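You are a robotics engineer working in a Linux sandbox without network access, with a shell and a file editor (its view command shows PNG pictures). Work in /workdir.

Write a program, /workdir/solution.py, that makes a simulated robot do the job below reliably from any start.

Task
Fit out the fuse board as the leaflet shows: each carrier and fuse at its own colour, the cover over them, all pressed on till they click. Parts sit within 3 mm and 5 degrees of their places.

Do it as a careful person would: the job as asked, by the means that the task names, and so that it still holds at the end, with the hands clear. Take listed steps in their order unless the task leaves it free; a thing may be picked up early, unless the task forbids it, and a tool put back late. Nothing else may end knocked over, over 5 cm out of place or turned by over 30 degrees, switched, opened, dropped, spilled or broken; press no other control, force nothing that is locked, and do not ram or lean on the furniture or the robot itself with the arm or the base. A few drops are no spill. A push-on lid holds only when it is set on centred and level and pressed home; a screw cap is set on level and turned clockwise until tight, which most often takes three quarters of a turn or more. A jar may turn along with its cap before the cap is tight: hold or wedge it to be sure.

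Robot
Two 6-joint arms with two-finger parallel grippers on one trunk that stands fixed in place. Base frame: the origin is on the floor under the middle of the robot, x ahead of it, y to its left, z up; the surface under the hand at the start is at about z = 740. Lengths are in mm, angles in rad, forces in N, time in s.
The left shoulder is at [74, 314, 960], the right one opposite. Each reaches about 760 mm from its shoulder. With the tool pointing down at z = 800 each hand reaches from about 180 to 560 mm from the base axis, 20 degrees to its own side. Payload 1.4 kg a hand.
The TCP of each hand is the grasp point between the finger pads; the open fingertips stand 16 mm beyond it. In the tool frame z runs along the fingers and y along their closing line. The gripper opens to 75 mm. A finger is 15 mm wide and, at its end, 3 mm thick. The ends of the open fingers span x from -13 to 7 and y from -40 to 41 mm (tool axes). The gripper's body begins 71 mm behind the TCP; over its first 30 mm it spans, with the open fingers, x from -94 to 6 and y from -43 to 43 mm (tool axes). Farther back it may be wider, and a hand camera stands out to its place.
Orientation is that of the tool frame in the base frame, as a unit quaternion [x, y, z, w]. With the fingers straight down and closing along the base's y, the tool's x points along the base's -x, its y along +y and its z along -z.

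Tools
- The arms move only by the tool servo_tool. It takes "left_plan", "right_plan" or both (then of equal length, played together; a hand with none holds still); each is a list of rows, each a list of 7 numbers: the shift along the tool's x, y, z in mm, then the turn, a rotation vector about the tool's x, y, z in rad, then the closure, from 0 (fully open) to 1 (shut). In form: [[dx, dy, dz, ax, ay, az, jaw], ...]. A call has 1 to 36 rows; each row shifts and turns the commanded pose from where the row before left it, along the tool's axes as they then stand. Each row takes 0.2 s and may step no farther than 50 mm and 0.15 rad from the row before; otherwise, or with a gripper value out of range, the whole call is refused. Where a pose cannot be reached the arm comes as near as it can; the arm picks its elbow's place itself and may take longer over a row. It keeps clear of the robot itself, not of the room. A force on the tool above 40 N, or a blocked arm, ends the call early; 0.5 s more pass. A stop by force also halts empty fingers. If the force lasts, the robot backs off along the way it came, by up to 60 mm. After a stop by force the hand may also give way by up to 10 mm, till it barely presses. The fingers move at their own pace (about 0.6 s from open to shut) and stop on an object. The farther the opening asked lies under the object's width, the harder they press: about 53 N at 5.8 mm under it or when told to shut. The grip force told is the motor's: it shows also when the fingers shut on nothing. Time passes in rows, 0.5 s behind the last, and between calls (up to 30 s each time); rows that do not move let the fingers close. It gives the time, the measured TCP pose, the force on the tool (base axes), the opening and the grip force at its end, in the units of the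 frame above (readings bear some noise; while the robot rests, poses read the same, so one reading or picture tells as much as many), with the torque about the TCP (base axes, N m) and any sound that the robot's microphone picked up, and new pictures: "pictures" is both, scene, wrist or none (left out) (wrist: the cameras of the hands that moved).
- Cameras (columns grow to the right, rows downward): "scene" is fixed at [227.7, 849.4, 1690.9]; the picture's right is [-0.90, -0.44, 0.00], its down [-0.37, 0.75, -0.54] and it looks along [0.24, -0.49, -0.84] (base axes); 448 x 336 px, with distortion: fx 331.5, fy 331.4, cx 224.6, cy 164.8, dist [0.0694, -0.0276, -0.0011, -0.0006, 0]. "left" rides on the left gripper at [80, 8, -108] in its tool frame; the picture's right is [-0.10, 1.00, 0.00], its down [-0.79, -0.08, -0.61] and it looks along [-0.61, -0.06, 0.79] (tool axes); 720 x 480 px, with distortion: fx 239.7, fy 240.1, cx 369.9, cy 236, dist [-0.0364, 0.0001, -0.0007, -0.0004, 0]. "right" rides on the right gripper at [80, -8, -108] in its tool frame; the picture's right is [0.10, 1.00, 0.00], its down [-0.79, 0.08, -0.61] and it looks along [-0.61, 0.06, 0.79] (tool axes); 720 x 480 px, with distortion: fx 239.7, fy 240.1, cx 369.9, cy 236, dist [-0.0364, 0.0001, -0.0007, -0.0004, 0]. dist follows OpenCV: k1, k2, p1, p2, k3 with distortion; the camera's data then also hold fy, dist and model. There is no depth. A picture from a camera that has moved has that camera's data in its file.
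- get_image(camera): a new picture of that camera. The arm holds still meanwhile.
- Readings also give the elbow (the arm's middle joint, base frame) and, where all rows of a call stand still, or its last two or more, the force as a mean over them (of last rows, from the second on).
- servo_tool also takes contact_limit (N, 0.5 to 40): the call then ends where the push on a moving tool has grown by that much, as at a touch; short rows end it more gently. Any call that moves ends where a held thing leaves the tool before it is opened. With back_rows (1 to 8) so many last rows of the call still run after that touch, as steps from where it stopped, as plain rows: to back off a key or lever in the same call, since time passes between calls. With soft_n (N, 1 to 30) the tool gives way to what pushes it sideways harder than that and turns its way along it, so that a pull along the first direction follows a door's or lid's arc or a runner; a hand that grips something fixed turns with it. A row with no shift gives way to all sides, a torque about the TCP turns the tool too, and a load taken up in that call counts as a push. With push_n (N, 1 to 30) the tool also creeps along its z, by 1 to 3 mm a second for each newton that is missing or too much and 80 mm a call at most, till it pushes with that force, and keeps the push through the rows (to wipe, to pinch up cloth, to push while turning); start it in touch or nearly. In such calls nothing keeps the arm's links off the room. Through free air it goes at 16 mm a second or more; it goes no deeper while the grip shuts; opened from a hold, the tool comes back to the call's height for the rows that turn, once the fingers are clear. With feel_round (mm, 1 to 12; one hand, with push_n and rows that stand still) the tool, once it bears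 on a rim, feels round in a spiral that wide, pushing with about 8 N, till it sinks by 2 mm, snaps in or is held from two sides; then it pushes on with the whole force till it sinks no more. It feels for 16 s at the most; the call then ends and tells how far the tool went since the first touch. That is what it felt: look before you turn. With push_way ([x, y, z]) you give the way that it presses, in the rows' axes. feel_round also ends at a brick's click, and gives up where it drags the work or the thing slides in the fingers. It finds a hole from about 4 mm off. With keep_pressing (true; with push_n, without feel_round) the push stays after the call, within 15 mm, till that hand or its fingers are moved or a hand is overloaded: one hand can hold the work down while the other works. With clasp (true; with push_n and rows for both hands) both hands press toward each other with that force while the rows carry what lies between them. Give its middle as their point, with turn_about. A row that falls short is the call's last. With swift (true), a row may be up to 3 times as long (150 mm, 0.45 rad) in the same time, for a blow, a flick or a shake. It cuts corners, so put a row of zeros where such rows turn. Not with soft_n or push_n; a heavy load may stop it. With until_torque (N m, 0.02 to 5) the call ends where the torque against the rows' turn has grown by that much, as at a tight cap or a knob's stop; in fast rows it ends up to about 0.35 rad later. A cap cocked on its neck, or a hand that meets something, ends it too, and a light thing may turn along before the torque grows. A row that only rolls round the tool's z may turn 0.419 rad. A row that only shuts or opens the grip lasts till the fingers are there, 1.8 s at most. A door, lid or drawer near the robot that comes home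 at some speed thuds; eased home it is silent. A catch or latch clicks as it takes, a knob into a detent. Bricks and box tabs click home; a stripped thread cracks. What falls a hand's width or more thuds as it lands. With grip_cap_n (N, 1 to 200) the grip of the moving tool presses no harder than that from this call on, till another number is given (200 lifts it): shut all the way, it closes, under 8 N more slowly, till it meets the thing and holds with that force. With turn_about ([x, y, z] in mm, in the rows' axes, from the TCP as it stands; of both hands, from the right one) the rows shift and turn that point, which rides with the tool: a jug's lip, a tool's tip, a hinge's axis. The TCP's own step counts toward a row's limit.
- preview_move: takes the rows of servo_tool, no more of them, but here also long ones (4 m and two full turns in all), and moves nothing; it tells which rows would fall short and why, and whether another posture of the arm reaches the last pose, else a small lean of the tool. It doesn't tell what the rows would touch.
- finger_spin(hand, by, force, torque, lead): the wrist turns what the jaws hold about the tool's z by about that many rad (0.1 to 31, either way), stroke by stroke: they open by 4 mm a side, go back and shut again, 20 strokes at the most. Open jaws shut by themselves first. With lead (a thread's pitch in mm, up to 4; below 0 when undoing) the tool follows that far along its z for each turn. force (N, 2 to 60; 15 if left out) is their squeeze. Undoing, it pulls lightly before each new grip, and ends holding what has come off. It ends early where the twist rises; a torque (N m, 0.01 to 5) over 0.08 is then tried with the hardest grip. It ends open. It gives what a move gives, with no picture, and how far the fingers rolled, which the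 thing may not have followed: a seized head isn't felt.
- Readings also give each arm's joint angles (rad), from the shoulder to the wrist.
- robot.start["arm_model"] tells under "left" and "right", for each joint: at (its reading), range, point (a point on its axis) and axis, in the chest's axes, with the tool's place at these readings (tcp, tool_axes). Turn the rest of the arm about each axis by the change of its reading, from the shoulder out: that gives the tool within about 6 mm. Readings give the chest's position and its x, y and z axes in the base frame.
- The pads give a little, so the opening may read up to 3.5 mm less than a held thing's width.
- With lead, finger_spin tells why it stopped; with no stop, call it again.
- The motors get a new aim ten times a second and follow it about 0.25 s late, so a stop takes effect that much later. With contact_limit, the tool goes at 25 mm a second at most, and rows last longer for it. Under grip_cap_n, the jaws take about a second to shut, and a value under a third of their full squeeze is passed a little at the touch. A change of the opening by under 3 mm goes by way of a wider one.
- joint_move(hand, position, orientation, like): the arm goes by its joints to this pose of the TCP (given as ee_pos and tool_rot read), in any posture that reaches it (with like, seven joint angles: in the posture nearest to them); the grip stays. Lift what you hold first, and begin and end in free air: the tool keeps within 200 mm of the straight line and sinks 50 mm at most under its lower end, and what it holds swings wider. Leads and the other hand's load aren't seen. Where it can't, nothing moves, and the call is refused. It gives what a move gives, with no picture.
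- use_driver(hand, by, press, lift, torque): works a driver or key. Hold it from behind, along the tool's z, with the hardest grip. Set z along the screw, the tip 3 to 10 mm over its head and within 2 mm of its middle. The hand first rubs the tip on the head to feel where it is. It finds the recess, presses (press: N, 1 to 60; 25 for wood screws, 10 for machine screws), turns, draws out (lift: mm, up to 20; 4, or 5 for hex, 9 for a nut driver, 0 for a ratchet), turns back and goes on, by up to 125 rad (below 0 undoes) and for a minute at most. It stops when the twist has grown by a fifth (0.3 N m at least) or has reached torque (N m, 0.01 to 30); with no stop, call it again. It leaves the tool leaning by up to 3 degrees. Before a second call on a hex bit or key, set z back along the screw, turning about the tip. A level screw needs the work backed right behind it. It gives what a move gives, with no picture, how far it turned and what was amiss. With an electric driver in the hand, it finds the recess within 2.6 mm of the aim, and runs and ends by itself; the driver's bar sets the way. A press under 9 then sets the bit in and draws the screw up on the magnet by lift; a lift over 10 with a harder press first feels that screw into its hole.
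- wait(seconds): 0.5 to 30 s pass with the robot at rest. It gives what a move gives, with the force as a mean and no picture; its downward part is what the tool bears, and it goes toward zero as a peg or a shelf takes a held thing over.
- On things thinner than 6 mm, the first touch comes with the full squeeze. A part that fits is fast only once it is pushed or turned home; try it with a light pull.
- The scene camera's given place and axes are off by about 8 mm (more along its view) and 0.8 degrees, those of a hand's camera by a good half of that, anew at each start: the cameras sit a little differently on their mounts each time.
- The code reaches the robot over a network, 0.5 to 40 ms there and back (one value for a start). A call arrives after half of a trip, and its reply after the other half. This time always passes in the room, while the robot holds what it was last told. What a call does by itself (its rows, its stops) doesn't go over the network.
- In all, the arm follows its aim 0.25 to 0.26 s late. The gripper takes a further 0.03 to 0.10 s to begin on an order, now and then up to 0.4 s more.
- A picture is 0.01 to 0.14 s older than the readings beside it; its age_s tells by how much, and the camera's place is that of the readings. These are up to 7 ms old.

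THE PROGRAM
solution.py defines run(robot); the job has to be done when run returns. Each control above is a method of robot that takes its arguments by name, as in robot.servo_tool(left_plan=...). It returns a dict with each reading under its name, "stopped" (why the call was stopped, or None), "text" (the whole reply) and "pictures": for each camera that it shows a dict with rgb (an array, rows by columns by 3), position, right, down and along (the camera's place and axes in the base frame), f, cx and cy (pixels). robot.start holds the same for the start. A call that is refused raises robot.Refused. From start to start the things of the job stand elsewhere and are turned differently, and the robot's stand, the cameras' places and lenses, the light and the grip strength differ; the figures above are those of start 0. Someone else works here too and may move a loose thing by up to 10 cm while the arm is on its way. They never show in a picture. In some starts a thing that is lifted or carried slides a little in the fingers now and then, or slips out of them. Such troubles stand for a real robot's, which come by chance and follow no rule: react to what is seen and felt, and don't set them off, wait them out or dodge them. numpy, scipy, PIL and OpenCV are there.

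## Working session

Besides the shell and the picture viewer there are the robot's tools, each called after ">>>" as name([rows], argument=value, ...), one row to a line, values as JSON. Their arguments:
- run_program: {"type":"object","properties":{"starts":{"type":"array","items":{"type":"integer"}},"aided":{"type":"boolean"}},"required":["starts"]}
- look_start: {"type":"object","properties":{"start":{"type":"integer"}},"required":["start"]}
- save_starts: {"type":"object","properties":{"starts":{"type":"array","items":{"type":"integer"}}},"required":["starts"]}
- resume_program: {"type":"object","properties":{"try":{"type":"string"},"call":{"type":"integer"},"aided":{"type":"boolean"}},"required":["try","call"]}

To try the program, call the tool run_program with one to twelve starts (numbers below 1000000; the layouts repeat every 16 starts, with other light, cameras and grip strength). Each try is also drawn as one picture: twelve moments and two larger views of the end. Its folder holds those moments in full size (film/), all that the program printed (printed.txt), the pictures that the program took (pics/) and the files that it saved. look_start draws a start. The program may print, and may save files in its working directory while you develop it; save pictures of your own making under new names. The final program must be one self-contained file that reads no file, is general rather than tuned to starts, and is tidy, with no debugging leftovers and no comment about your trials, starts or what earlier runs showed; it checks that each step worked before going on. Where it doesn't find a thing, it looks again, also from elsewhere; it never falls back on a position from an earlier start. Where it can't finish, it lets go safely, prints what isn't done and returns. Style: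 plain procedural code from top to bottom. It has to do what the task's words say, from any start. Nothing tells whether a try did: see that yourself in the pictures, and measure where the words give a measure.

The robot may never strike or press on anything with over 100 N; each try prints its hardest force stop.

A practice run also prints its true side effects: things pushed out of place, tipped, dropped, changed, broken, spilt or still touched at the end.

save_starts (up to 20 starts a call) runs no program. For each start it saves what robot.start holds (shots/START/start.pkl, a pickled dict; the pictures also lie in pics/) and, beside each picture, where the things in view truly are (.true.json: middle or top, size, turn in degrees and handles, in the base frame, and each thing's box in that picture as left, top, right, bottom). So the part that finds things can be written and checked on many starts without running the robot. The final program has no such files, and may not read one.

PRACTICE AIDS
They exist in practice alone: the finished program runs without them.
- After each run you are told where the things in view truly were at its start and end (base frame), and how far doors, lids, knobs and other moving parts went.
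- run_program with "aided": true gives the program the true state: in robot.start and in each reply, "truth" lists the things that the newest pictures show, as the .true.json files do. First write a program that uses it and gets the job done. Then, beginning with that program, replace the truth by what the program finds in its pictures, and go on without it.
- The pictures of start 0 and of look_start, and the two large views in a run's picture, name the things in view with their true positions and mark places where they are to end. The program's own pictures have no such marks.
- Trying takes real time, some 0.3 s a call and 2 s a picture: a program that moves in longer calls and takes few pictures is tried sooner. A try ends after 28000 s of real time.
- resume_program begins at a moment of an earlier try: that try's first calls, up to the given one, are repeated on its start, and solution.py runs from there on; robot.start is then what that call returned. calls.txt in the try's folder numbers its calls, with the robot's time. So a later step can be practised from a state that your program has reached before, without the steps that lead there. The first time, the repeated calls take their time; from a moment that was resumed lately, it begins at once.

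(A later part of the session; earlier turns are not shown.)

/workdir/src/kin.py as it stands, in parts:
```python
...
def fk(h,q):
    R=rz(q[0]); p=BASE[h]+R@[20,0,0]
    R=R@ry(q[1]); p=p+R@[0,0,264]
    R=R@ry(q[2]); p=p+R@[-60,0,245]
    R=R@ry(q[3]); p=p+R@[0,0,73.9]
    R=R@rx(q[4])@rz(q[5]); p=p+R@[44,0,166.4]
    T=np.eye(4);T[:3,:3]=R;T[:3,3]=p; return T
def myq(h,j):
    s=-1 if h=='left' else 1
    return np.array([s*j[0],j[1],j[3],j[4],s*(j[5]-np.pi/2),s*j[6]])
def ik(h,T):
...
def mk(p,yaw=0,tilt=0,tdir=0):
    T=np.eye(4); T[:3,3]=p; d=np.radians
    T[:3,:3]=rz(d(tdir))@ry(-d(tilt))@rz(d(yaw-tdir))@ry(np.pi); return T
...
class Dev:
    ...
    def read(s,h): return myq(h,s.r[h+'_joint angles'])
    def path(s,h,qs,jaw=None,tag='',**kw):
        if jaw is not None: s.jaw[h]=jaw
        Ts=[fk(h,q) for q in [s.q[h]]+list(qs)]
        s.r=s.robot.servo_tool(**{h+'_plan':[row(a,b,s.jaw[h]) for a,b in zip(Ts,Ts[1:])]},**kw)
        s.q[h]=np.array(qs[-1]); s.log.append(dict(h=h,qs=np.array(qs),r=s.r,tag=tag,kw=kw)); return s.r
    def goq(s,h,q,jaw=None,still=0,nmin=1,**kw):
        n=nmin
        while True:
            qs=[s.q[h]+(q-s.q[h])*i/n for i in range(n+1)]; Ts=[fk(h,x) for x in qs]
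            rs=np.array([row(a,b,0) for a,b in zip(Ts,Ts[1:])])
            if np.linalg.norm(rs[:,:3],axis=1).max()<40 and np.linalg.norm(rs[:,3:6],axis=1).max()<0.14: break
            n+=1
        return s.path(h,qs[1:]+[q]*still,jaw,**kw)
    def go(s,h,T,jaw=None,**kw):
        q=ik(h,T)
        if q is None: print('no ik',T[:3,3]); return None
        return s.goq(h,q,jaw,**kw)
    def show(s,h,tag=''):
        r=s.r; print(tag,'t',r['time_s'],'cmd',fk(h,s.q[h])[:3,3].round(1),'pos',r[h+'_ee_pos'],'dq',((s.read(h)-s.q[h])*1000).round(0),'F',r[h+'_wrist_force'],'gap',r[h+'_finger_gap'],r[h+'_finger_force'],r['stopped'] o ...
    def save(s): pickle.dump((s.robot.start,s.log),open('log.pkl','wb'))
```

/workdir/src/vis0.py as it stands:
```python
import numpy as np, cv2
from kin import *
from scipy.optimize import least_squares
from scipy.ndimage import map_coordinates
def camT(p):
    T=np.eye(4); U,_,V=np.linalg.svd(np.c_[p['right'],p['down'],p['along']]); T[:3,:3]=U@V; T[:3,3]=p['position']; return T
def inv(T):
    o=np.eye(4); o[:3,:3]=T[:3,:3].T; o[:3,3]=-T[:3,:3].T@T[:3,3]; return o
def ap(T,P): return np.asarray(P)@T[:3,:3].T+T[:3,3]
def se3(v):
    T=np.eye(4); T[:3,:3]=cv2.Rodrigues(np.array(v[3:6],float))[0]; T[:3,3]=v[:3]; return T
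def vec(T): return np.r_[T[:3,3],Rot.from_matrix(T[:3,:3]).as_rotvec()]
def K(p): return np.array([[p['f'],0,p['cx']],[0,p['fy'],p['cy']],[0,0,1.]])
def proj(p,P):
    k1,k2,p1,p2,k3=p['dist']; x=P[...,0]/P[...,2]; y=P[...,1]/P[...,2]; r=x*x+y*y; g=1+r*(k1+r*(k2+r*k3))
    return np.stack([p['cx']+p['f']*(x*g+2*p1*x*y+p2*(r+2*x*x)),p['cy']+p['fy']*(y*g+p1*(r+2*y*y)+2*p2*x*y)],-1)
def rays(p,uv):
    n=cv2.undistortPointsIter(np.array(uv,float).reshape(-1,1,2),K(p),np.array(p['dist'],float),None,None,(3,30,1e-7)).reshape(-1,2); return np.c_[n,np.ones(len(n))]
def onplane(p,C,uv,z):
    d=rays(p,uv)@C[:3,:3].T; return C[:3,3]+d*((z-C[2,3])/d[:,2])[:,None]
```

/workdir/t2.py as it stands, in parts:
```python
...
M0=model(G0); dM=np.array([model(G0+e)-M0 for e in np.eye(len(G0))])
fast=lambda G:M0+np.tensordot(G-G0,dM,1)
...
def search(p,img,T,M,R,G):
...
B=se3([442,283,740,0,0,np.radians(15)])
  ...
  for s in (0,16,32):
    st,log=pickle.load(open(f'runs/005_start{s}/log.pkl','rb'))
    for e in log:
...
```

View /workdir/v/top.png

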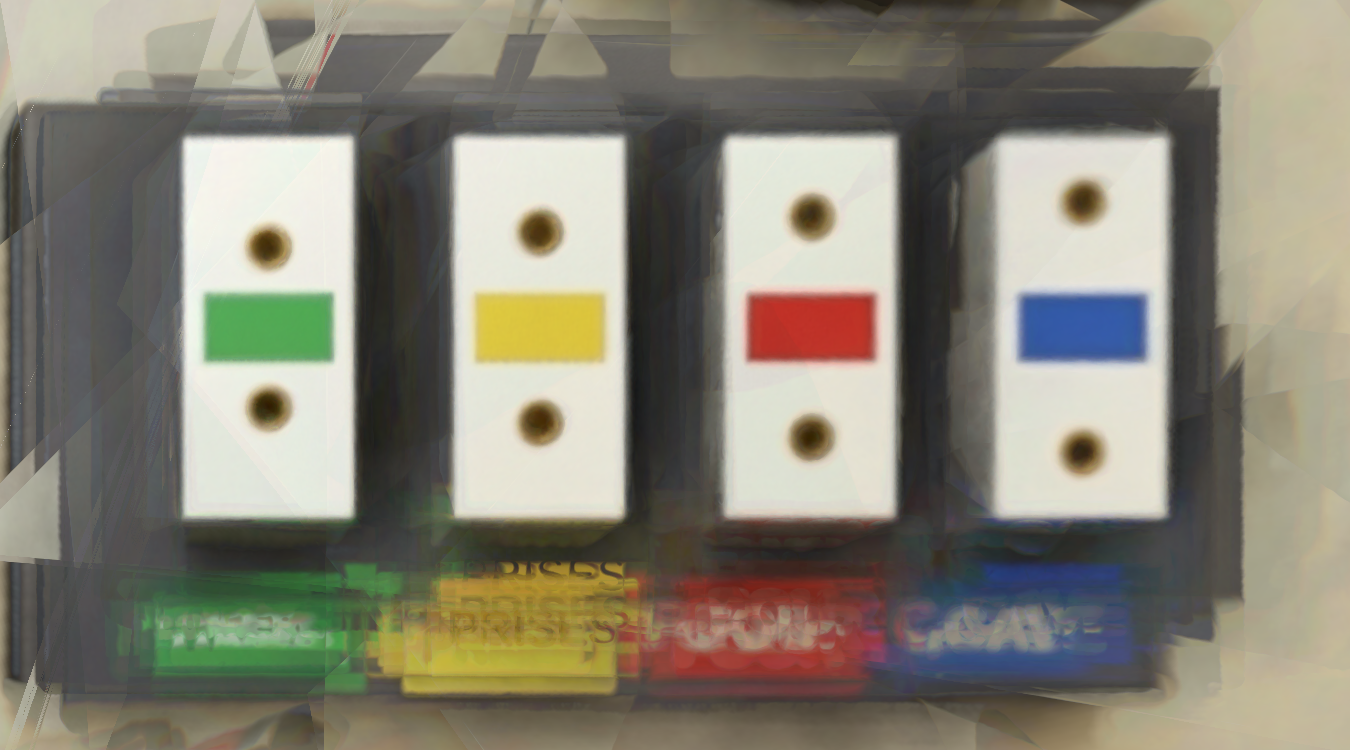

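```bash
cd /workdir; cat > t3.py <<'EOF'
from t2 import *
V=pickle.load(open('V.pkl','rb'))
G=np.array([54,17.1,38.1,9.5,17.9,36,12.8,6.78,23.15,-59.4,-38.1,65.0]); M=fast(G); M[M[:,6]==3,0]*=124.3/125
for v in V:
    for R in (3,2,2):
        i,U,n=search(v['p'],v['p']['rgb'].astype(np.float32),v['T'],M,R,G)
        f=lambda x:((proj(v['p'],ap(se3(x)@v['T'],M[i,:3]))-U)*n).sum(1)
        r=least_squares(f,np.zeros(6),loss='cauchy',f_scale=R/6,x_scale=[1,1,1,.01,.01,.01]); v['T']=se3(r.x)@v['T']
    v['cov']=np.linalg.inv(r.jac.T@r.jac)*.25**2
    del v['p']['rgb']
pickle.dump(V,open('V2.pkl','wb'))
EOF
python3 t3.py; cat > t4.py <<'EOF'
from t2 import *
V=pickle.load(open('V2.pkl','rb')); h='left'
Ms=[inv(fk(h,myq(h,v['e']['r']['left_joint angles'])))@camT(v['p']) for v in V]
vs=np.array([vec(m) for m in Ms]); print('mount',vs.mean(0).round(4).tolist(),vs.std(0)); M0=se3(vs.mean(0))
def grav(q):
    a2=q[1];a3=q[1]+q[2]-.24;a4=q[1]+q[2]+q[3]
    t4=1.0*.12*np.sin(a4); t3=t4+(1.4*.252+.12)*np.sin(a3); t2=t3+(2.4*.264+1.4*.13)*np.sin(a2)
    return np.array([0,t2,t3,t4,0,0])*9.81
for s in (0,16,32):
    W=[v for v in V if v['s']==s]
    for v in W:
        v['q']=ik(h,camT(v['p'])@inv(M0)); v['e_']=v['e']['qs'][-1]-v['q']
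    def res(x,mode):
        o=[]
        for v in W:
            q=v['q']+x[:6]*('o' in mode)+grav(v['q'])*x[12:18]*.1*('g' in mode)+x[18:24]*np.tanh(v['e_']/.005)*('b' in mode)+x[30:36]*(v['q']-[0,.7,1.3,1,0,0])*('s' in mode)
            F=fk(h,q)@M0@se3(x[6:12]*[100,100,100,1,1,1])
            Bt=B@se3(x[24:30]*[100,100,100,1,1,1]*('B' in mode))
            D=Bt@inv(v['T'])@inv(M0); F=F@inv(M0)
            o.append(np.r_[D[:3,3]-F[:3,3],Rot.from_matrix(D[:3,:3]@F[:3,:3].T).as_rotvec(degrees=True)*3])
        return np.array(o)
    print('start',s,len(W)); r=res(np.zeros(36),''); print('raw',r.mean(0)/[1,1,1,3,3,3],r.std(0)/[1,1,1,3,3,3])
    for mode in ('o','og','ogb','ogbs','ogbB'):
        r=least_squares(lambda x:np.r_[res(x,mode).ravel(),x*5],np.zeros(36),loss='soft_l1'); x=r.x*1000
        print(mode,res(r.x,mode).std(0)/[1,1,1,3,3,3],'off',x[:6].round(0),'mount',(x[6:12]/[10,10,10,1,1,1]).round(1),'g',(x[13:16]/10).round(1),'b',x[18:24].round(1),'B',(x[24:30]/[10,10,10,1,1,1]).round(1) if 'B' in mode else '',x[30:].round(0) if 's' in mode else '')
EOF
python3 t4.py
```

```text
mount [79.7578, 7.7961, -108.1038, -0.4966, -0.547, 1.6016] [0.267 0.256 0.229 0.001 0.001 0.001]
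start 0 25
raw [ 0.194  2.607  1.898 -0.438 -4.495  5.163] [1.465 3.887 2.369 1.064 1.031 0.319]
o [3.628 3.349 1.914 0.795 0.466 0.256] off [   8.  -47.  116. -151.    3.  -56.] mount [ -2.    7.   -8.8  -5.   24.7 -17.6] g [0. 0. 0.] b [0. 0. 0. 0. 0. 0.] B  
og [2.341 3.449 1.297 0.813 0.448 0.258] off [   9. -101.   72. -128.    5.  -55.] mount [ -2.    2.4  -2.8  -5.4  24.5 -17.2] g [ 4.1  8.7 -5.4] b [0. 0. 0. 0. 0. 0.] B  
ogb [2.104 3.437 1.151 0.811 0.43  0.201] off [  10.  -95.   56. -126.    4.  -56.] mount [ -2.1   1.7  -1.9  -4.8  22.8 -17.1] g [ 3.1 12.4 -3.4] b [-1.3  1.  -2.4 -2.5 -1.5 -2. ] B  
ogbs [1.146 1.564 1.004 0.81  0.383 0.459] off [   9.   49.  101. -122.    4.  -55.] mount [ -1.9   0.7  -0.1  -4.7  24.2 -17.7] g [-12.6   4.1  -1.3] b [-3.7  0.7 -1.  -1.5 -1.  -0.6] B  [ 46.  92. -31. -17.   1.  -2.]
ogbB [0.449 1.356 0.76  0.727 0.378 0.178] off [-13.  19.  -8. -74.   8. -59.] mount [ -2.    1.1  -0.4  -3.   27.2 -19.9] g [ 0.9 -0.2  7.1] b [-3.3  0.2 -0.5 -0.6 -2.5 -1.6] B [ 10.4 -13.5  -7.8   2.5  30.7 -15.9] 
start 16 24
raw [ 1.3    0.966 -4.549 -0.325 -4.731  4.981] [2.14  3.607 2.378 1.29  1.014 0.294]
o [3.588 3.181 2.239 0.922 0.436 0.24 ] off [   6.  -53.  113. -144.    3.  -59.] mount [ -2.6   0.8  -2.   -7.1  20.1 -15.6] g [0. 0. 0.] b [0. 0. 0. 0. 0. 0.] B  
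og [2.323 3.311 1.539 0.933 0.389 0.244] off [   7. -104.   75. -125.    4.  -58.] mount [ -2.6  -2.6   2.7  -7.7  19.6 -15.3] g [ 4.5  7.4 -4. ] b [0. 0. 0. 0. 0. 0.] B  
ogb [2.192 3.145 1.539 0.944 0.373 0.187] off [   8.  -93.   63. -126.    4.  -59.] mount [ -2.7  -2.7   2.9  -6.9  18.6 -15.1] g [ 3.2 10.4 -3.7] b [-1.8  1.7 -1.3 -1.6 -2.1 -1.8] B  
ogbs [1.151 1.625 1.216 0.933 0.321 0.434] off [   7.   75.  101. -127.    3.  -59.] mount [ -2.7  -3.    3.6  -6.6  19.4 -15. ] g [-14.9   4.4   4.1] b [-3.7  0.9 -0.4 -1.4 -1.4 -1.4] B  [ 41. 107. -31. -12.   5.  -2.]
ogbB [0.345 1.507 1.181 0.901 0.321 0.172] off [-34.  -4.   6. -71.   8. -63.] mount [ -2.7  -2.9   3.3  -6.4  21.8 -16.9] g [ 1.9 -1.9  2.7] b [-2.9  0.2 -0.3 -0.3 -2.1 -1.7] B [  6.8 -20.1  -2.2   1.7  26.3 -34.8] 
start 32 26
raw [-1.196  1.734  4.757 -0.887 -4.894  4.637] [2.076 3.667 2.277 1.212 1.042 0.311]
o [3.628 3.168 1.902 0.742 0.396 0.231] off [   8.  -49.  114. -148.    5.  -48.] mount [ -1.5   5.9 -11.5 -12.1  10.5 -27.8] g [0. 0. 0.] b [0. 0. 0. 0. 0. 0.] B  
og [2.381 3.129 1.3   0.761 0.394 0.232] off [   9.  -96.   68. -128.    6.  -47.] mount [ -1.5   2.3  -6.3 -13.   10.2 -27.6] g [ 3.8  9.5 -3.6] b [0. 0. 0. 0. 0. 0.] B  
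ogb [2.127 3.108 1.164 0.74  0.388 0.178] off [   9.  -89.   54. -127.    6.  -48.] mount [ -1.7   1.8  -5.6 -11.9   8.6 -27.4] g [ 2.6 12.9 -2.5] b [-0.8  1.1 -2.3 -2.  -2.2 -1.8] B  
ogbs [1.113 1.38  0.924 0.74  0.363 0.43 ] off [   9.   44.  102. -118.    6.  -48.] mount [ -1.6  -0.3  -2.6 -11.5   9.6 -27.2] g [-12.3   3.8  -0.7] b [-3.5  0.8 -1.1 -1.6 -1.1 -0.9] B  [ 48.  90. -32. -21.  -2.  -2.]
ogbB [0.328 1.152 0.646 0.686 0.311 0.121] off [-15.  16.  -9. -75.   8. -53.] mount [ -1.7   0.3  -3.3 -10.4  12.3 -29.6] g [0.6 0.1 7.6] b [-3.   0.5 -0.5 -0.4 -2.6 -1.5] B [ 12.2 -14.   -6.2   2.3  23.6 -15.5] 
```

```bash
cd /workdir; cat > t5.py <<'EOF'
from t2 import *
V=pickle.load(open('V2.pkl','rb')); h='left'
M0=se3([79.7578, 7.7961, -108.1038, -0.4966, -0.547, 1.6016])
for s in (0,16,32):
    W=[v for v in V if v['s']==s]
    for v in W:
        v['F']=camT(v['p'])@inv(M0); v['q']=ik(h,v['F']); v['e_']=v['e']['qs'][-1]-v['q']
    def errs(x):
        o=[]
        for v in W:
            D=B@inv(v['T'])@inv(se3(x)@M0); F=v['F']
            o.append(np.r_[D[:3,3]-F[:3,3],Rot.from_matrix(D[:3,:3]@F[:3,:3].T).as_rotvec(degrees=True)])
        return np.array(o)
    P=np.array([v['F'][:3,3] for v in W]); Q=np.array([v['q'] for v in W]);E=np.tanh(np.array([v['e_'] for v in W])/.005)
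    for name,X in (('pos',np.c_[np.ones(len(W)),(P-P.mean(0))/100]),('q',np.c_[np.ones(len(W)),(Q-Q.mean(0))[:,:5]]),('qe',np.c_[np.ones(len(W)),(Q-Q.mean(0))[:,:5],E])):
        def res(x):
            e=errs(x); return e-X@np.linalg.lstsq(X,e,rcond=None)[0]
        r=least_squares(lambda x:np.r_[(res(x)*[1,1,1,3,3,3]).ravel(),x[:3]/30,x[3:]*3],np.zeros(6))
        print(s,name,'mount',r.x[:3].round(1),np.degrees(r.x[3:]).round(2),'res',res(r.x).std(0).round(2))
        if name=='q' and s<20: print(np.linalg.lstsq(X,errs(r.x),rcond=None)[0].round(2))
EOF
python3 t5.py
```

```text
0 pos mount [-2.8 -1.  -8.6] [-0.32 -0.36 -5.49] res [1.14 1.63 2.18 0.85 0.34 0.24]
0 q mount [ -1.4  -0.6 -19.1] [-0.39 -0.1  -8.58] res [0.79 1.5  1.78 0.61 0.35 0.23]
[[  2.96   1.51 -16.59   0.6   -5.05  -3.18]
 [  0.83  18.13   3.73   2.86  -0.45  -0.54]
 [-12.66  -1.27 -23.03  -2.24   0.86   0.12]
 [-11.62   1.83 -21.42  -3.38  -0.3    0.55]
 [-14.28   3.82 -23.1   -4.89  -0.62   0.42]
 [  0.37 -15.97   1.36   2.42  -2.83   0.71]]
0 qe mount [ -1.   -0.5 -18.3] [-0.54 -0.22 -7.63] res [0.78 0.63 1.31 0.38 0.22 0.12]
16 pos mount [-2.3 -2.8 -3.1] [-0.39 -0.59 -5.34] res [1.12 1.64 2.17 0.92 0.37 0.22]
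16 q mount [-1.2 -2.4 -6.9] [ -0.36  -0.19 -11.3 ] res [0.83 1.48 1.75 0.78 0.33 0.23]
[[  1.79   1.59 -11.37   0.99  -5.23  -6.01]
 [  0.38  16.31   4.62   4.53   0.38  -0.44]
 [ -8.54  -5.81 -20.96  -3.22   0.19  -0.44]
 [ -8.02   0.29 -20.43  -5.55  -1.34   0.33]
 [ -9.88   2.58 -21.07  -6.78  -1.4    0.47]
 [ -0.12  -8.91  -2.82   0.29  -6.28   0.72]]
16 qe mount [ -1.4  -2.2 -12.2] [ -0.39   0.05 -15.06] res [0.69 1.03 1.52 0.63 0.26 0.16]
32 pos mount [ -1.3  -2.3 -11.3] [ 0.65 -0.76 -5.35] res [1.09 1.37 2.11 0.84 0.31 0.22]
32 q mount [ -0.1  -2.2 -15.6] [ 0.63 -0.43 -9.38] res [0.79 1.27 1.72 0.55 0.32 0.21]
32 qe mount [  0.4  -2.5 -12.4] [ 0.42 -0.5  -7.62] res [0.8  0.72 1.45 0.39 0.2  0.11]
```

```bash
cd /workdir; cat > t6.py <<'EOF'
from t2 import *
V=pickle.load(open('V2.pkl','rb')); h='left'
M0=se3([79.7578, 7.7961, -108.1038, -0.4966, -0.547, 1.6016])
for s in (0,):
    W=[v for v in V if v['s']==s]
    for v in W:
        v['F']=camT(v['p'])@inv(M0); v['q']=ik(h,v['F']); v['e_']=v['e']['qs'][-1]-v['q']
    for v in sorted(W,key=lambda v:v['q'][5]):
        D=B@inv(v['T'])@inv(se3([-2,-1,0,0,0,0])@M0); F=v['F']
        print(v['q'].round(2),(v['e_']*1000).round(0),(D[:3,3]-F[:3,3]).round(1),Rot.from_matrix(D[:3,:3]@F[:3,:3].T).as_rotvec(degrees=True).round(1),np.degrees(np.sqrt(np.diag(v['cov'])[3:].max())).round(2))
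EOF
python3 t6.py
```

```text
[-0.07  0.36  1.81  0.74 -0.16 -1.95] [  6. -28. -14.  12.   9. -18.] [-0.7 -0.1  8.3] [-2.  -5.2  4.6] 0.11
[-0.02  0.54  1.58  0.91 -0.03 -1.58] [ -6.  17.  19. -16. -12. -19.] [0.2 2.7 5.1] [-1.2 -4.7  5.3] 0.1
[ 0.18  0.45  1.7   0.98 -0.04 -1.53] [  6. -28.  17. -15.  11. -16.] [0.5 4.5 3.6] [ 0.4 -4.9  5. ] 0.08
[ 0.29  0.73  1.38  1.13  0.32 -1.41] [  6.  12. -20.  13.  22. -16.] [-1.3  7.2  0.1] [ 0.7 -2.9  4.7] 0.07
[-0.07  0.46  1.75  0.93  0.11 -1.25] [ -9.  11.  -9. -18. -15. -16.] [0.  1.5 0.2] [ 0.1 -4.   5.3] 0.11
[ 0.15  0.87  0.99  1.16  0.37 -0.92] [  7.  23. -14.  11.  19. -11.] [-4.   3.4  1.8] [-0.  -2.7  4.6] 0.09
[-0.02  0.43  1.92  0.78  0.   -0.9 ] [ 10. -28.  16. -15.  12. -19.] [0.7 1.4 0.7] [ 0.2 -4.4  5.2] 0.07
[ 0.03  0.66  1.51  0.77  0.12 -0.88] [  8.  24. -22.  10.  15.  18.] [-1.   1.7  3.7] [-0.5 -3.9  5.1] 0.07
[ 0.44  0.32  1.87  0.92  0.18 -0.87] [  3. -17.   5.  -6.  18.  16.] [-2.5  9.   0.5] [ 1.1 -4.1  5.2] 0.08
[-0.1   0.28  2.11  0.69 -0.09 -0.73] [  1. -29.  15. -13.  11.  18.] [0.9 0.7 1.3] [-0.4 -4.9  5.8] 0.08
[-0.15  0.24  1.95  0.83  0.19 -0.72] [ -4. -18.  12. -10. -17.  16.] [-1.2 -0.6 -0.1] [-0.3 -4.   5.3] 0.13
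[ 0.01  0.89  1.11  0.96  0.25 -0.71] [ -6.  25. -21.  15.  19.  17.] [-2.5  4.5  2.5] [-0.4 -3.3  5.3] 0.08
[-0.18  0.57  1.65  0.84 -0.07 -0.52] [ -6.  17. -14. -15. -17.  13.] [-0.6 -0.4 -0.2] [-0.8 -5.   5.5] 0.07
[-0.2   0.73  1.13  1.26  0.01 -0.47] [  5.  23. -17.  14. -14. -12.] [-1.8 -2.6 -2.5] [-0.6 -4.5  5.3] 0.09
[-0.01  0.5   1.56  1.04  0.1  -0.26] [ -7. -27.  13. -14. -15. -14.] [-1.   3.4 -0.3] [-0.2 -4.5  5.5] 0.09
[ 0.19  0.58  1.53  0.95  0.03 -0.14] [  4. -23.   8.   9. -16.  14.] [0.1 3.9 1.3] [ 0.6 -4.7  5.4] 0.08
[-0.1   0.74  1.38  0.73 -0.15  0.3 ] [  5. -28.  12. -12. -14. -14.] [-1.9 -0.7  3.7] [-1.8 -5.6  4.7] 0.08
[ 0.03  0.64  1.46  1.01 -0.25  0.36] [  6.  22. -16.  11. -15. -16.] [-2.   3.2 -1.5] [-0.8 -6.8  5.1] 0.05
[0.14 0.49 1.55 0.91 0.15 0.69] [ 10. -26.  15.  12.  14.  20.] [-0.8  6.8  3.4] [-1.1 -4.8  5.3] 0.06
[ 0.07  0.63  1.41  1.07 -0.08  0.86] [  3. -31.  24. -22. -20. -13.] [-1.   4.4 -0.5] [-0.8 -5.9  5.2] 0.08
[-0.31  0.36  2.1   0.5  -0.18  1.21] [  4. -23.  14. -18. -19.  12.] [-2.3 -3.4  3.4] [-2.6 -5.8  5. ] 0.09
[-0.01  0.89  1.01  1.07  0.22  1.22] [  8.  18. -11. -17.  15.  18.] [ 0.1 -2.8  1. ] [ 2.3 -2.5  4.5] 0.08
[0.23 0.27 1.9  0.98 0.37 1.27] [  8. -23.  11.  17.  14.  14.] [-0.5  8.4  0.4] [ 0.2 -4.   5.4] 0.11
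[-0.16  0.49  1.62  0.93 -0.15  1.55] [ -7. -31.  23. -20. -22.  16.] [-1.2  2.2  3.2] [-2.3 -5.7  5.4] 0.12
[0.02 0.68 1.26 1.15 0.35 1.72] [-10. -30.  23. -23.  12.  13.] [0.1 7.2 3.7] [-0.8 -3.5  5.5] 0.11
```

```bash
cd /workdir; cat > t7.py <<'EOF'
from t2 import *
V=pickle.load(open('V2.pkl','rb')); h='left'
M0=se3([79.7578, 7.7961, -108.1038, -0.4966, -0.547, 1.6016])
def grav(q):
    a2=q[1];a3=q[1]+q[2]-.24;a4=q[1]+q[2]+q[3]
    t4=1.0*.12*np.sin(a4); t3=t4+(1.4*.252+.12)*np.sin(a3); t2=t3+(2.4*.264+1.4*.13)*np.sin(a2)
    return np.array([0,t2,t3,t4,-.08*np.sin(q[4]),0])*9.81
S=np.array([100,100,100,1,1,1]); Tb=se3([60,300,900,0,0,0])
for s in (0,16,32):
    W=[v for v in V if v['s']==s]
    for v in W:
        v['q']=ik(h,camT(v['p'])@inv(M0)); v['e_']=v['e']['qs'][-1]-v['q']
    def res(x,mode):
        o=[]
        for v in W:
            q=v['q']+x[:6]*('o' in mode)+grav(v['q'])*x[12:18]*.1*('g' in mode)+x[18:24]*np.tanh(v['e_']/.005)*('b' in mode)+x[30:36]*(v['q']-[0,.7,1.3,1,0,0])*('s' in mode)
            F=Tb@se3(x[24:30]*S*(('B' in mode) or np.array([1,1,1,0,0,0])*('T' in mode)))@inv(Tb)@fk(h,q)@M0@se3(x[6:12]*S*[1,1,1,.2,.2,.2])@inv(M0)
            D=B@inv(v['T'])@inv(M0)
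            o.append(np.r_[D[:3,3]-F[:3,3],Rot.from_matrix(D[:3,:3]@F[:3,:3].T).as_rotvec(degrees=True)*3])
        return np.array(o)
    for k,mode in enumerate(('oB','oT','oB','obB','ogbB','ogbT','ogbsB')):
        r=least_squares(lambda x:np.r_[res(x,mode).ravel(),x*3],np.zeros(36),loss='soft_l1'); x=r.x*1000
        if k==0:
            e=abs(res(r.x,mode)).max(1); print('start',s,[(round(a,1),round(np.median(abs(v['res'])),2).item(),len(v['res'])) for a,v in zip(e.tolist(),W) if a>2]); W=[v for v,a in zip(W,e) if a<2.5]; continue
        print(mode,(res(r.x,mode).std(0)/[1,1,1,3,3,3]).round(2),'off',x[:6].round(0),'mnt',(x[6:12]/[10,10,10,5,5,5]).round(1),'g',(x[13:17]/10).round(1),'b',x[18:24].round(1),'B',(x[24:30]/[10,10,10,1,1,1]).round(0),x[30:].round(0) if 's' in mode else '')
EOF
python3 t7.py
```

```text
start 0 [(2.6, 0.15, 130), (2.6, 0.22, 213), (2.4, 0.21, 166), (10.3, 0.28, 160)]
oT [0.44 1.18 0.86 0.38 0.28 0.23] off [  1.  -1.  -7. -77.   4. -88.] mnt [ 1.4  1.6 -1.3 -4.  10.7  3. ] g [ 0. -0.  0. -0.] b [ 0. -0.  0. -0. -0. -0.] B [-20.   3.  -3.   0.   0.   0.] 
oB [0.37 1.13 0.7  0.29 0.23 0.22] off [  1.  32. -11. -77.   8. -88.] mnt [ 1.5  2.  -1.7 -4.  10.2  2.5] g [-0.  0. -0. -0.] b [ 0.  0. -0. -0.  0.  0.] B [-19.   3.  -4.   6. -30.   1.] 
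obB [0.36 0.62 0.67 0.3  0.23 0.12] off [  2.  34. -12. -77.   8. -87.] mnt [ 1.3  1.6 -1.3 -2.9 10.3  2.8] g [-0.  0.  0. -0.] b [-3.2  0.4 -0.6 -0.4 -2.3 -1.9] B [-20.   3.  -4.   6. -32.   2.] 
ogbB [0.36 0.65 0.62 0.27 0.21 0.12] off [  1.  34. -12. -75.   9. -87.] mnt [ 1.3  0.4  0.3 -3.  10.4  2.9] g [ 0.5  0.3 10.  17.7] b [-3.   0.1 -0.6 -0.7 -2.1 -1.9] B [-19.   3.  -3.   5. -40.   1.] 
ogbT [0.34 0.66 0.82 0.4  0.24 0.13] off [  3. -18.  -1. -70.   4. -86.] mnt [ 1.2  1.6 -1.4 -3.2 10.6  3.1] g [ 1.1 -1.5  8.  -6.1] b [-3.   0.1 -0.9 -1.  -0.7 -1.9] B [-20.   2.  -6.   0.   0.   0.] 
ogbsB [0.4  0.65 0.58 0.26 0.21 0.12] off [  1.  31.  -1. -75.   9. -88.] mnt [ 1.3  0.1  0.7 -3.3 10.3  2.7] g [ 0.4 -0.8  6.9  1. ] b [-3.1  0.1 -0.5 -0.6 -2.  -1.2] B [-18.   3.  -4.   5. -42.   1.] [  4.  -0.  -5.  -6. -15.  -2.]
start 16 [(2.5, 0.14, 125), (8.8, 0.17, 103), (2.4, 0.18, 217), (2.6, 0.14, 166), (9.1, 0.22, 158)]
oT [0.44 0.98 0.84 0.33 0.22 0.21] off [ -0.  -6.  -4. -77.   3. -87.] mnt [ 0.1 -4.   4.2 -6.6  8.2  2. ] g [ 0. -0. -0.  0.] b [-0.  0. -0. -0. -0.  0.] B [-20.   3.  -4.   0.   0.   0.] 
oB [0.38 0.95 0.71 0.27 0.2  0.21] off [  0.  22.  -8. -77.   7. -87.] mnt [ 0.1 -3.7  3.9 -7.3  8.2  2. ] g [-0.  0. -0. -0.] b [-0.  0.  0. -0. -0. -0.] B [-19.   3.  -4.   4. -24.   0.] 
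obB [0.32 0.56 0.59 0.26 0.2  0.1 ] off [  1.  24.  -7. -77.   8. -86.] mnt [ 0.  -3.7  3.7 -7.1  8.   1.9] g [-0. -0. -0.  0.] b [-2.7  1.  -0.2  0.  -2.  -2. ] B [-19.   3.  -4.   5. -28.   1.] 
ogbB [0.35 0.56 0.49 0.22 0.17 0.1 ] off [  1.  20.  -4. -75.   9. -86.] mnt [ 0.  -5.   5.5 -7.3  7.9  1.9] g [ 0.9 -0.2  7.7 21.5] b [-2.5  0.5 -0.3 -0.3 -1.8 -2. ] B [-18.   3.  -4.   5. -37.   1.] 
ogbT [0.37 0.6  0.67 0.35 0.19 0.11] off [  2. -28.   7. -70.   4. -85.] mnt [ 0.  -3.7  3.9 -6.5  7.8  1.8] g [ 1.4 -1.9  6.2  0.2] b [-2.3  0.6 -0.5 -0.6 -0.2 -2. ] B [-18.   2.  -7.   0.   0.   0.] 
ogbsB [0.37 0.56 0.45 0.21 0.17 0.09] off [  1.  47.  -3. -82.   9. -86.] mnt [ 0.  -5.2  5.7 -7.4  7.9  1.9] g [-1.6  0.9  9.5  1. ] b [-2.5  0.5 -0.2 -0.3 -1.7 -0.7] B [-18.   3.  -2.   5. -38.   1.] [  1.  14.  -3.   1. -18.  -2.]
start 32 [(2.1, 0.17, 209), (10.3, 0.23, 165), (2.1, 0.13, 188)]
oT [0.4  0.99 0.73 0.33 0.19 0.22] off [ -0.  -2.  -7. -76.   5. -81.] mnt [  1.6   1.2  -4.7 -11.4  -3.7  -7.9] g [ 0.  0. -0.  0.] b [-0. -0.  0. -0.  0.  0.] B [-20.   3.  -4.   0.   0.   0.] 
oB [0.34 0.93 0.63 0.29 0.17 0.22] off [ -0.  23. -10. -76.   8. -81.] mnt [  1.7   1.4  -4.9 -11.7  -3.9  -8.1] g [0. 0. 0. 0.] b [ 0. -0.  0.  0.  0. -0.] B [-20.   4.  -4.   4. -23.  -0.] 
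obB [0.29 0.35 0.57 0.27 0.17 0.08] off [  1.  26. -12. -76.   9. -80.] mnt [  1.5   0.5  -3.9 -10.8  -3.9  -8. ] g [ 0. -0. -0.  0.] b [-3.   0.5 -0.5 -0.2 -2.5 -1.7] B [-20.   4.  -3.   4. -25.   1.] 
ogbB [0.28 0.38 0.49 0.2  0.15 0.08] off [  1.  34. -15. -77.   9. -80.] mnt [  1.5  -1.2  -1.6 -10.6  -4.   -8.1] g [ 0.1  1.  12.7 24.1] b [-2.8  0.4 -0.5 -0.4 -1.9 -1.6] B [-20.   4.  -0.   4. -35.   1.] 
ogbT [0.3  0.38 0.6  0.33 0.16 0.09] off [  2. -11.  -6. -74.   6. -79.] mnt [  1.5  -0.2  -3.  -10.7  -3.9  -8. ] g [ 0.6 -0.  10.6  6.7] b [-2.8  0.4 -0.8 -0.7 -0.8 -1.6] B [-20.   3.  -3.   0.   0.   0.] 
ogbsB [0.3  0.36 0.46 0.19 0.15 0.08] off [  1.  51. -10. -82.   9. -80.] mnt [  1.5  -1.5  -1.3 -10.7  -4.   -8.1] g [-1.9  1.8 12.5  0.6] b [-3.   0.4 -0.4 -0.4 -1.9 -1. ] B [-19.   4.   1.   4. -36.   1.] [  5.  12.  -3.  -1. -19.  -1.]
```

```bash
cd /workdir; cat >> src/kin.py <<'EOF'
def jac(h,q):
    T=fk(h,q); J=np.zeros((6,6))
    for i in range(6):
        d=np.array(q,float); d[i]+=1e-5; U=fk(h,d)
        J[:3,i]=(U[:3,3]-T[:3,3])/1e-5; S=U[:3,:3]@T[:3,:3].T; J[3:,i]=np.array([S[2,1],S[0,2],S[1,0]])/1e-5
    return J
EOF
cat > t8.py <<'EOF'
from t2 import *
h='left'
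M0=se3([79.7578, 7.7961, -108.1038, -0.4966, -0.547, 1.6016])
for s in (0,16,32):
    st,log=pickle.load(open(f'runs/005_start{s}/log.pkl','rb'))
    E=[];T=[]
    for e in log:
        r=e['r']; q=myq(h,r['left_joint angles']); J=jac(h,q)
        E.append(q-e['qs'][-1]); T.append(J[:3].T@r['left_wrist_force']/1000+J[3:].T@r['left_wrist_torque'])
    E=np.array(E);T=np.array(T)
    for j in range(6):
        c=np.polyfit(E[:,j],T[:,j],1); print(s,j,c.round(2),(T[:,j]-np.polyval(c,E[:,j])).std().round(3),end=' | ')
    print()
    if s==0:
        for e in log[1:16]:
            r=e['r']; q=myq(h,r['left_joint angles']); print(((q-log[0]['qs'][-1])*1000).round(0),(fk(h,q)[:3,3]-r['left_ee_pos']).round(1),(T[log.index(e) if 0 else [id(x) for x in log].index(id(e))]).round(2))
        Q=np.array([myq(h,e['r']['left_joint angles']) for e in log])
        for j in range(6):
            st_=np.arange(.0012,.004,.00001); a=[abs(np.exp(2j*np.pi*Q[:,j]/x).mean()) for x in st_]; print(j,st_[np.argmax(a)],max(a))
EOF
python3 t8.py
```

```text
0 0 [47.56 -0.09] 0.447 | 0 1 [-29.09   0.37] 0.86 | 0 2 [148.65  -0.21] 0.987 | 0 3 [-70.64   0.34] 1.719 | 0 4 [-0.62  0.02] 0.174 | 0 5 [7.79 0.03] 0.219 | 
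[  3. -12.  18.  13.   4.  10.] [-0.2  0.3  0.1] [-0.22  1.04  3.09  2.47  0.03  0.06]
[  5. -12.  17.  13.   5.  12.] [-0.9  0.4  0. ] [-0.24  1.08  3.04  2.39  0.08  0.05]
[ 5. -4.  6. 15.  7. 12.] [-0.5 -0.7 -0.1] [-0.32  1.33  3.2   2.28  0.07 -0.09]
[ 7.  0.  1. 15.  7. 12.] [0.2 0.2 0. ] [-0.22  1.18  3.29  2.46  0.   -0.11]
[17.  2. -1. 16. 23. 21.] [ 0.1 -0.1 -0.4] [-0.02  1.27  3.34  2.43 -0.09 -0.09]
[17.  7. -6. 25. 28. 28.] [-0.1 -0.2  0.1] [-0.6   1.45  3.74  2.72  0.13 -0.16]
[ 24.  17. -17.  39.  35.  38.] [0.1 0.2 0. ] [-0.52  1.63  3.32  2.19  0.12 -0.15]
[ 35.  15. -15.  39.  46.  45.] [0.1 0.2 0.4] [-0.58  0.9   2.47  1.82  0.16 -0.13]
[ 40.  26. -25.  57.  54.  57.] [-0.6  0.2 -0.6] [-0.5   1.7   3.78  2.57  0.1  -0.14]
[ 40.  24. -25.  57.  54.  59.] [-0.3  0.4 -0. ] [-0.66  1.05  2.72  2.02  0.16 -0.12]
[ 37.  24. -25.  55.  53.  57.] [-0.1 -0.1  0.2] [ 0.09  0.65  1.46  1.   -0.11  0.04]
[ 35.  24. -25.  55.  53.  57.] [-0.3 -0.1  0.1] [-0.18  0.68  1.36  0.96  0.03  0.06]
[ 33.  24. -25.  55.  51.  50.] [-0.4 -0.4  0.1] [ 0.27  0.64  1.48  1.11 -0.13  0.14]
[ 26.  24. -24.  43.  42.  40.] [-0.1 -0.  -0.1] [ 0.55 -0.17 -0.76 -0.62 -0.15  0.2 ]
[ 21.  22. -24.  37.  35.  31.] [ 0.5 -0.   0.3] [ 0.27 -0.01 -0.78 -0.71 -0.07  0.12]
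0 0.0023400000000000027 0.587309561051897
1 0.0023400000000000027 0.5504247126387609
2 0.0023400000000000027 0.4275688195635066
3 0.0023400000000000027 0.49109874843302714
4 0.0023400000000000027 0.44879365452760395
5 0.002350000000000003 0.4256171888548514
16 0 [42.6  -0.16] 0.512 | 16 1 [-28.51   0.3 ] 0.856 | 16 2 [135.79  -0.26] 1.27 | 16 3 [-73.12   0.44] 1.752 | 16 4 [-0.33  0.06] 0.19 | 16 5 [6.45 0.03] 0.225 | 
32 0 [49.3 -0.1] 0.453 | 32 1 [-31.23   0.31] 0.883 | 32 2 [143.24  -0.53] 0.97 | 32 3 [-73.08   0.18] 1.718 | 32 4 [-1.34  0.04] 0.188 | 32 5 [7.83 0.04] 0.216 | 
```

```bash
cd /workdir; cat > src/dev2.py <<'EOF'
import builtins
LOG=open('dev.txt','w') if __name__!='dev2' else None
def print(*a): builtins.print(*a,file=LOG,flush=True)
def inv(T):
    o=np.eye(4); o[:3,:3]=T[:3,:3].T; o[:3,3]=-T[:3,:3].T@T[:3,3]; return o
def se3(v):
    T=np.eye(4); T[:3,:3]=cv2.Rodrigues(np.array(v[3:6],float))[0]; T[:3,3]=v[:3]; return T
OFF=np.array([1,-1,-7,-77,4,-88])/1000; SH=np.array([-20,3,-3.])
def tik(h,T):
    T=T.copy(); T[:3,3]-=SH; return ik(h,T)-OFF
def tfk(h,q):
    T=fk(h,q+OFF); T[:3,3]+=SH; return T
UP=np.array([9,22,18,17,16,16])/1000; DN=np.array([9,32,23,16,17,15])/1000
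def rd(d,h):
    q=d.read(h); J=jac(h,q)[:3]
    return q+J.T@np.linalg.solve(J@J.T+1e4*np.eye(3),d.r[h+'_ee_pos']-fk(h,q)[:3,3])
def lead(dq,tol=.002): return np.where(dq>tol,UP,np.where(dq<-tol,-DN,(UP-DN)/2))
def line(d,h,T,step=25,**kw):
    q=rd(d,h); A=tfk(h,q); rv=Rot.from_matrix(A[:3,:3].T@T[:3,:3]).as_rotvec()
    n=int(max(1,np.ceil(np.linalg.norm(T[:3,3]-A[:3,3])/step),np.ceil(np.linalg.norm(rv)/.08))); qs=[]
    for i in range(1,n+1):
        U=A@se3(np.r_[0,0,0,rv*i/n]); U[:3,3]=A[:3,3]+(T[:3,3]-A[:3,3])*i/n; qn=tik(h,U)
        l=lead(qn-q,.002/n)
        if i==1: qs+=[(d.q[h]+q+l)/2,q+l]
        qs.append(qn+l); q=qn
    while len(qs)>36: d.path(h,qs[:30]); qs=qs[30:]
    return d.path(h,qs,**kw)
def err(d,h,T):
    A=tfk(h,rd(d,h)); return np.r_[A[:3,3]-T[:3,3],Rot.from_matrix(A[:3,:3]@T[:3,:3].T).as_rotvec(degrees=True)]
def trim(d,h,T,n=6,tol=.5):
    for i in range(n):
        e=err(d,h,T); q=rd(d,h); print('  trim',e.round(1),((d.q[h]-q)*1000).round(0))
        if np.hypot(e[0],e[1])<tol and abs(e[5])<.5: break
        J=jac(h,q)[[0,1,5]][:,3:]; dq=np.r_[0,0,0,np.linalg.solve(J,-np.r_[e[:2],np.radians(e[5])])]
        cur=d.q[h]-q; tolq=np.array([1,1,1,.001,.0015,.004])
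        l=np.where(dq>tolq,np.maximum(cur,UP*.8),np.where(dq<-tolq,np.minimum(cur,-DN*.8),np.clip(cur,-DN*.7,UP*.7)))
        d.path(h,[q+l+dq*(abs(dq)>tolq)])
def thing(r,n): return [t for t in r['truth'] if t['name']==n][0]
EOF
cat > src/e2.py <<'EOF'
def run(robot):
    d=Dev(robot); h='left'; rng=np.random.default_rng(0)
    try:
        d.go(h,mk([440,283,880],-30)); d.goq(h,tik(h,mk([442,283,815],-75)))
        q0=rd(d,h)
        for amp in ([1.5,0,0,2.5,0,2.5],[0,4,0,0,2.5,0],[0,0,3.3,0,0,0]):
          for k in list(range(0,11,2))+list(range(8,-11,-2))+list(range(-8,11,2)):
            d.path(h,[q0+0.001*k*np.array(amp)],tag='tri',pictures='wrist')
        for i in range(10):
            T=mk(np.array([442,283,825])+rng.uniform(-15,15,3),-75+rng.uniform(-4,4))
            line(d,h,T); print('line',err(d,h,T).round(1)); trim(d,h,T)
            T[2,3]-=15; line(d,h,T,step=4); print('down',err(d,h,T).round(1))
        for j in (0,.2,.4,.6,.8,1): d.path(h,[d.q[h]]*3,jaw=j,pictures='wrist',tag='jaw'); d.show(h,f'jaw {j}')
        c=thing(robot.start,'red fuse carrier'); x,y,z=c['centre']
        line(d,h,mk([x,y,850],c['yaw']+90),jaw=.35)
        T=mk([x,y,815],c['yaw']+90); line(d,h,T); trim(d,h,T); d.path(h,[d.q[h]],pictures='wrist',tag='c')
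        T[2,3]=762+3+16; line(d,h,T,step=6); trim(d,h,T); d.path(h,[d.q[h]],pictures='wrist',tag='c'); d.show(h,'down')
        d.path(h,[d.q[h]]*4,jaw=1,pictures='wrist',tag='c'); d.show(h,'shut')
        T[2,3]=840; line(d,h,T,step=10,pictures='wrist',tag='c'); d.show(h,'up'); print(thing(d.r,'red fuse carrier'),tfk(h,rd(d,h))[:3,3])
    finally: d.save()
EOF
cat src/kin.py src/dev2.py src/e2.py > solution.py
```

```text
(no output)
```

>>> run_program(starts=[0], aided=true)

```text
start 0: the program ran to its end; ended at 149 s after 157 calls; force stops 0; side effects: fb carrier2 is still touched; picture: runs/006_start0/film.png
truly, at the start (base frame, mm): slate fuse board middle [442.0, 283.0, 758.0], turned 15.0 degrees; green fuse carrier middle [414.0, 485.0, 769.0], turned -101.0 degrees; green fuse middle [354.0, -16.0, 757.0], turned -85.0 degrees; yellow fuse carrier middle [340.0, 657.0, 761.0], turned 56.0 degrees; yellow fuse middle [532.0, -21.0, 747.0], turned 67.0 degrees; red fuse carrier middle [451.0, 423.0, 769.0], turned -92.0 degrees; red fuse middle [342.0, 131.0, 747.0], turned -51.0 degrees; blue fuse carrier middle [496.0, 540.0, 769.0], turned -96.0 degrees; blue fuse middle [359.0, -64.0, 757.0], turned -85.0 degrees; clear fuse cover middle [604.0, -140.0, 783.0], turned -22.0 degrees; fuse holder middle [357.0, -41.0, 747.0], turned -85.0 degrees; carrier holder middle [454.0, 513.0, 751.0], turned -92.0 degrees
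truly, at the end (base frame, mm): slate fuse board middle [442.0, 283.0, 758.0], turned 15.0 degrees; green fuse carrier middle [414.0, 485.0, 769.0], turned -101.0 degrees; green fuse middle [354.0, -16.0, 757.0], turned -85.0 degrees; yellow fuse carrier middle [340.0, 657.0, 761.0], turned 56.0 degrees; yellow fuse middle [532.0, -21.0, 747.0], turned 67.0 degrees; red fuse carrier middle [451.0, 422.0, 826.0], turned -92.0 degrees; red fuse middle [342.0, 131.0, 747.0], turned -51.0 degrees; blue fuse carrier middle [496.0, 540.0, 769.0], turned -96.0 degrees; blue fuse middle [359.0, -64.0, 757.0], turned -85.0 degrees; clear fuse cover middle [604.0, -140.0, 783.0], turned -22.0 degrees; carrier holder middle [454.0, 513.0, 751.0], turned -92.0 degrees; fuse holder middle [357.0, -41.0, 747.0], turned -85.0 degrees; leaflet middle [780.0, 315.0, 873.0], turned -100.0 degrees
```

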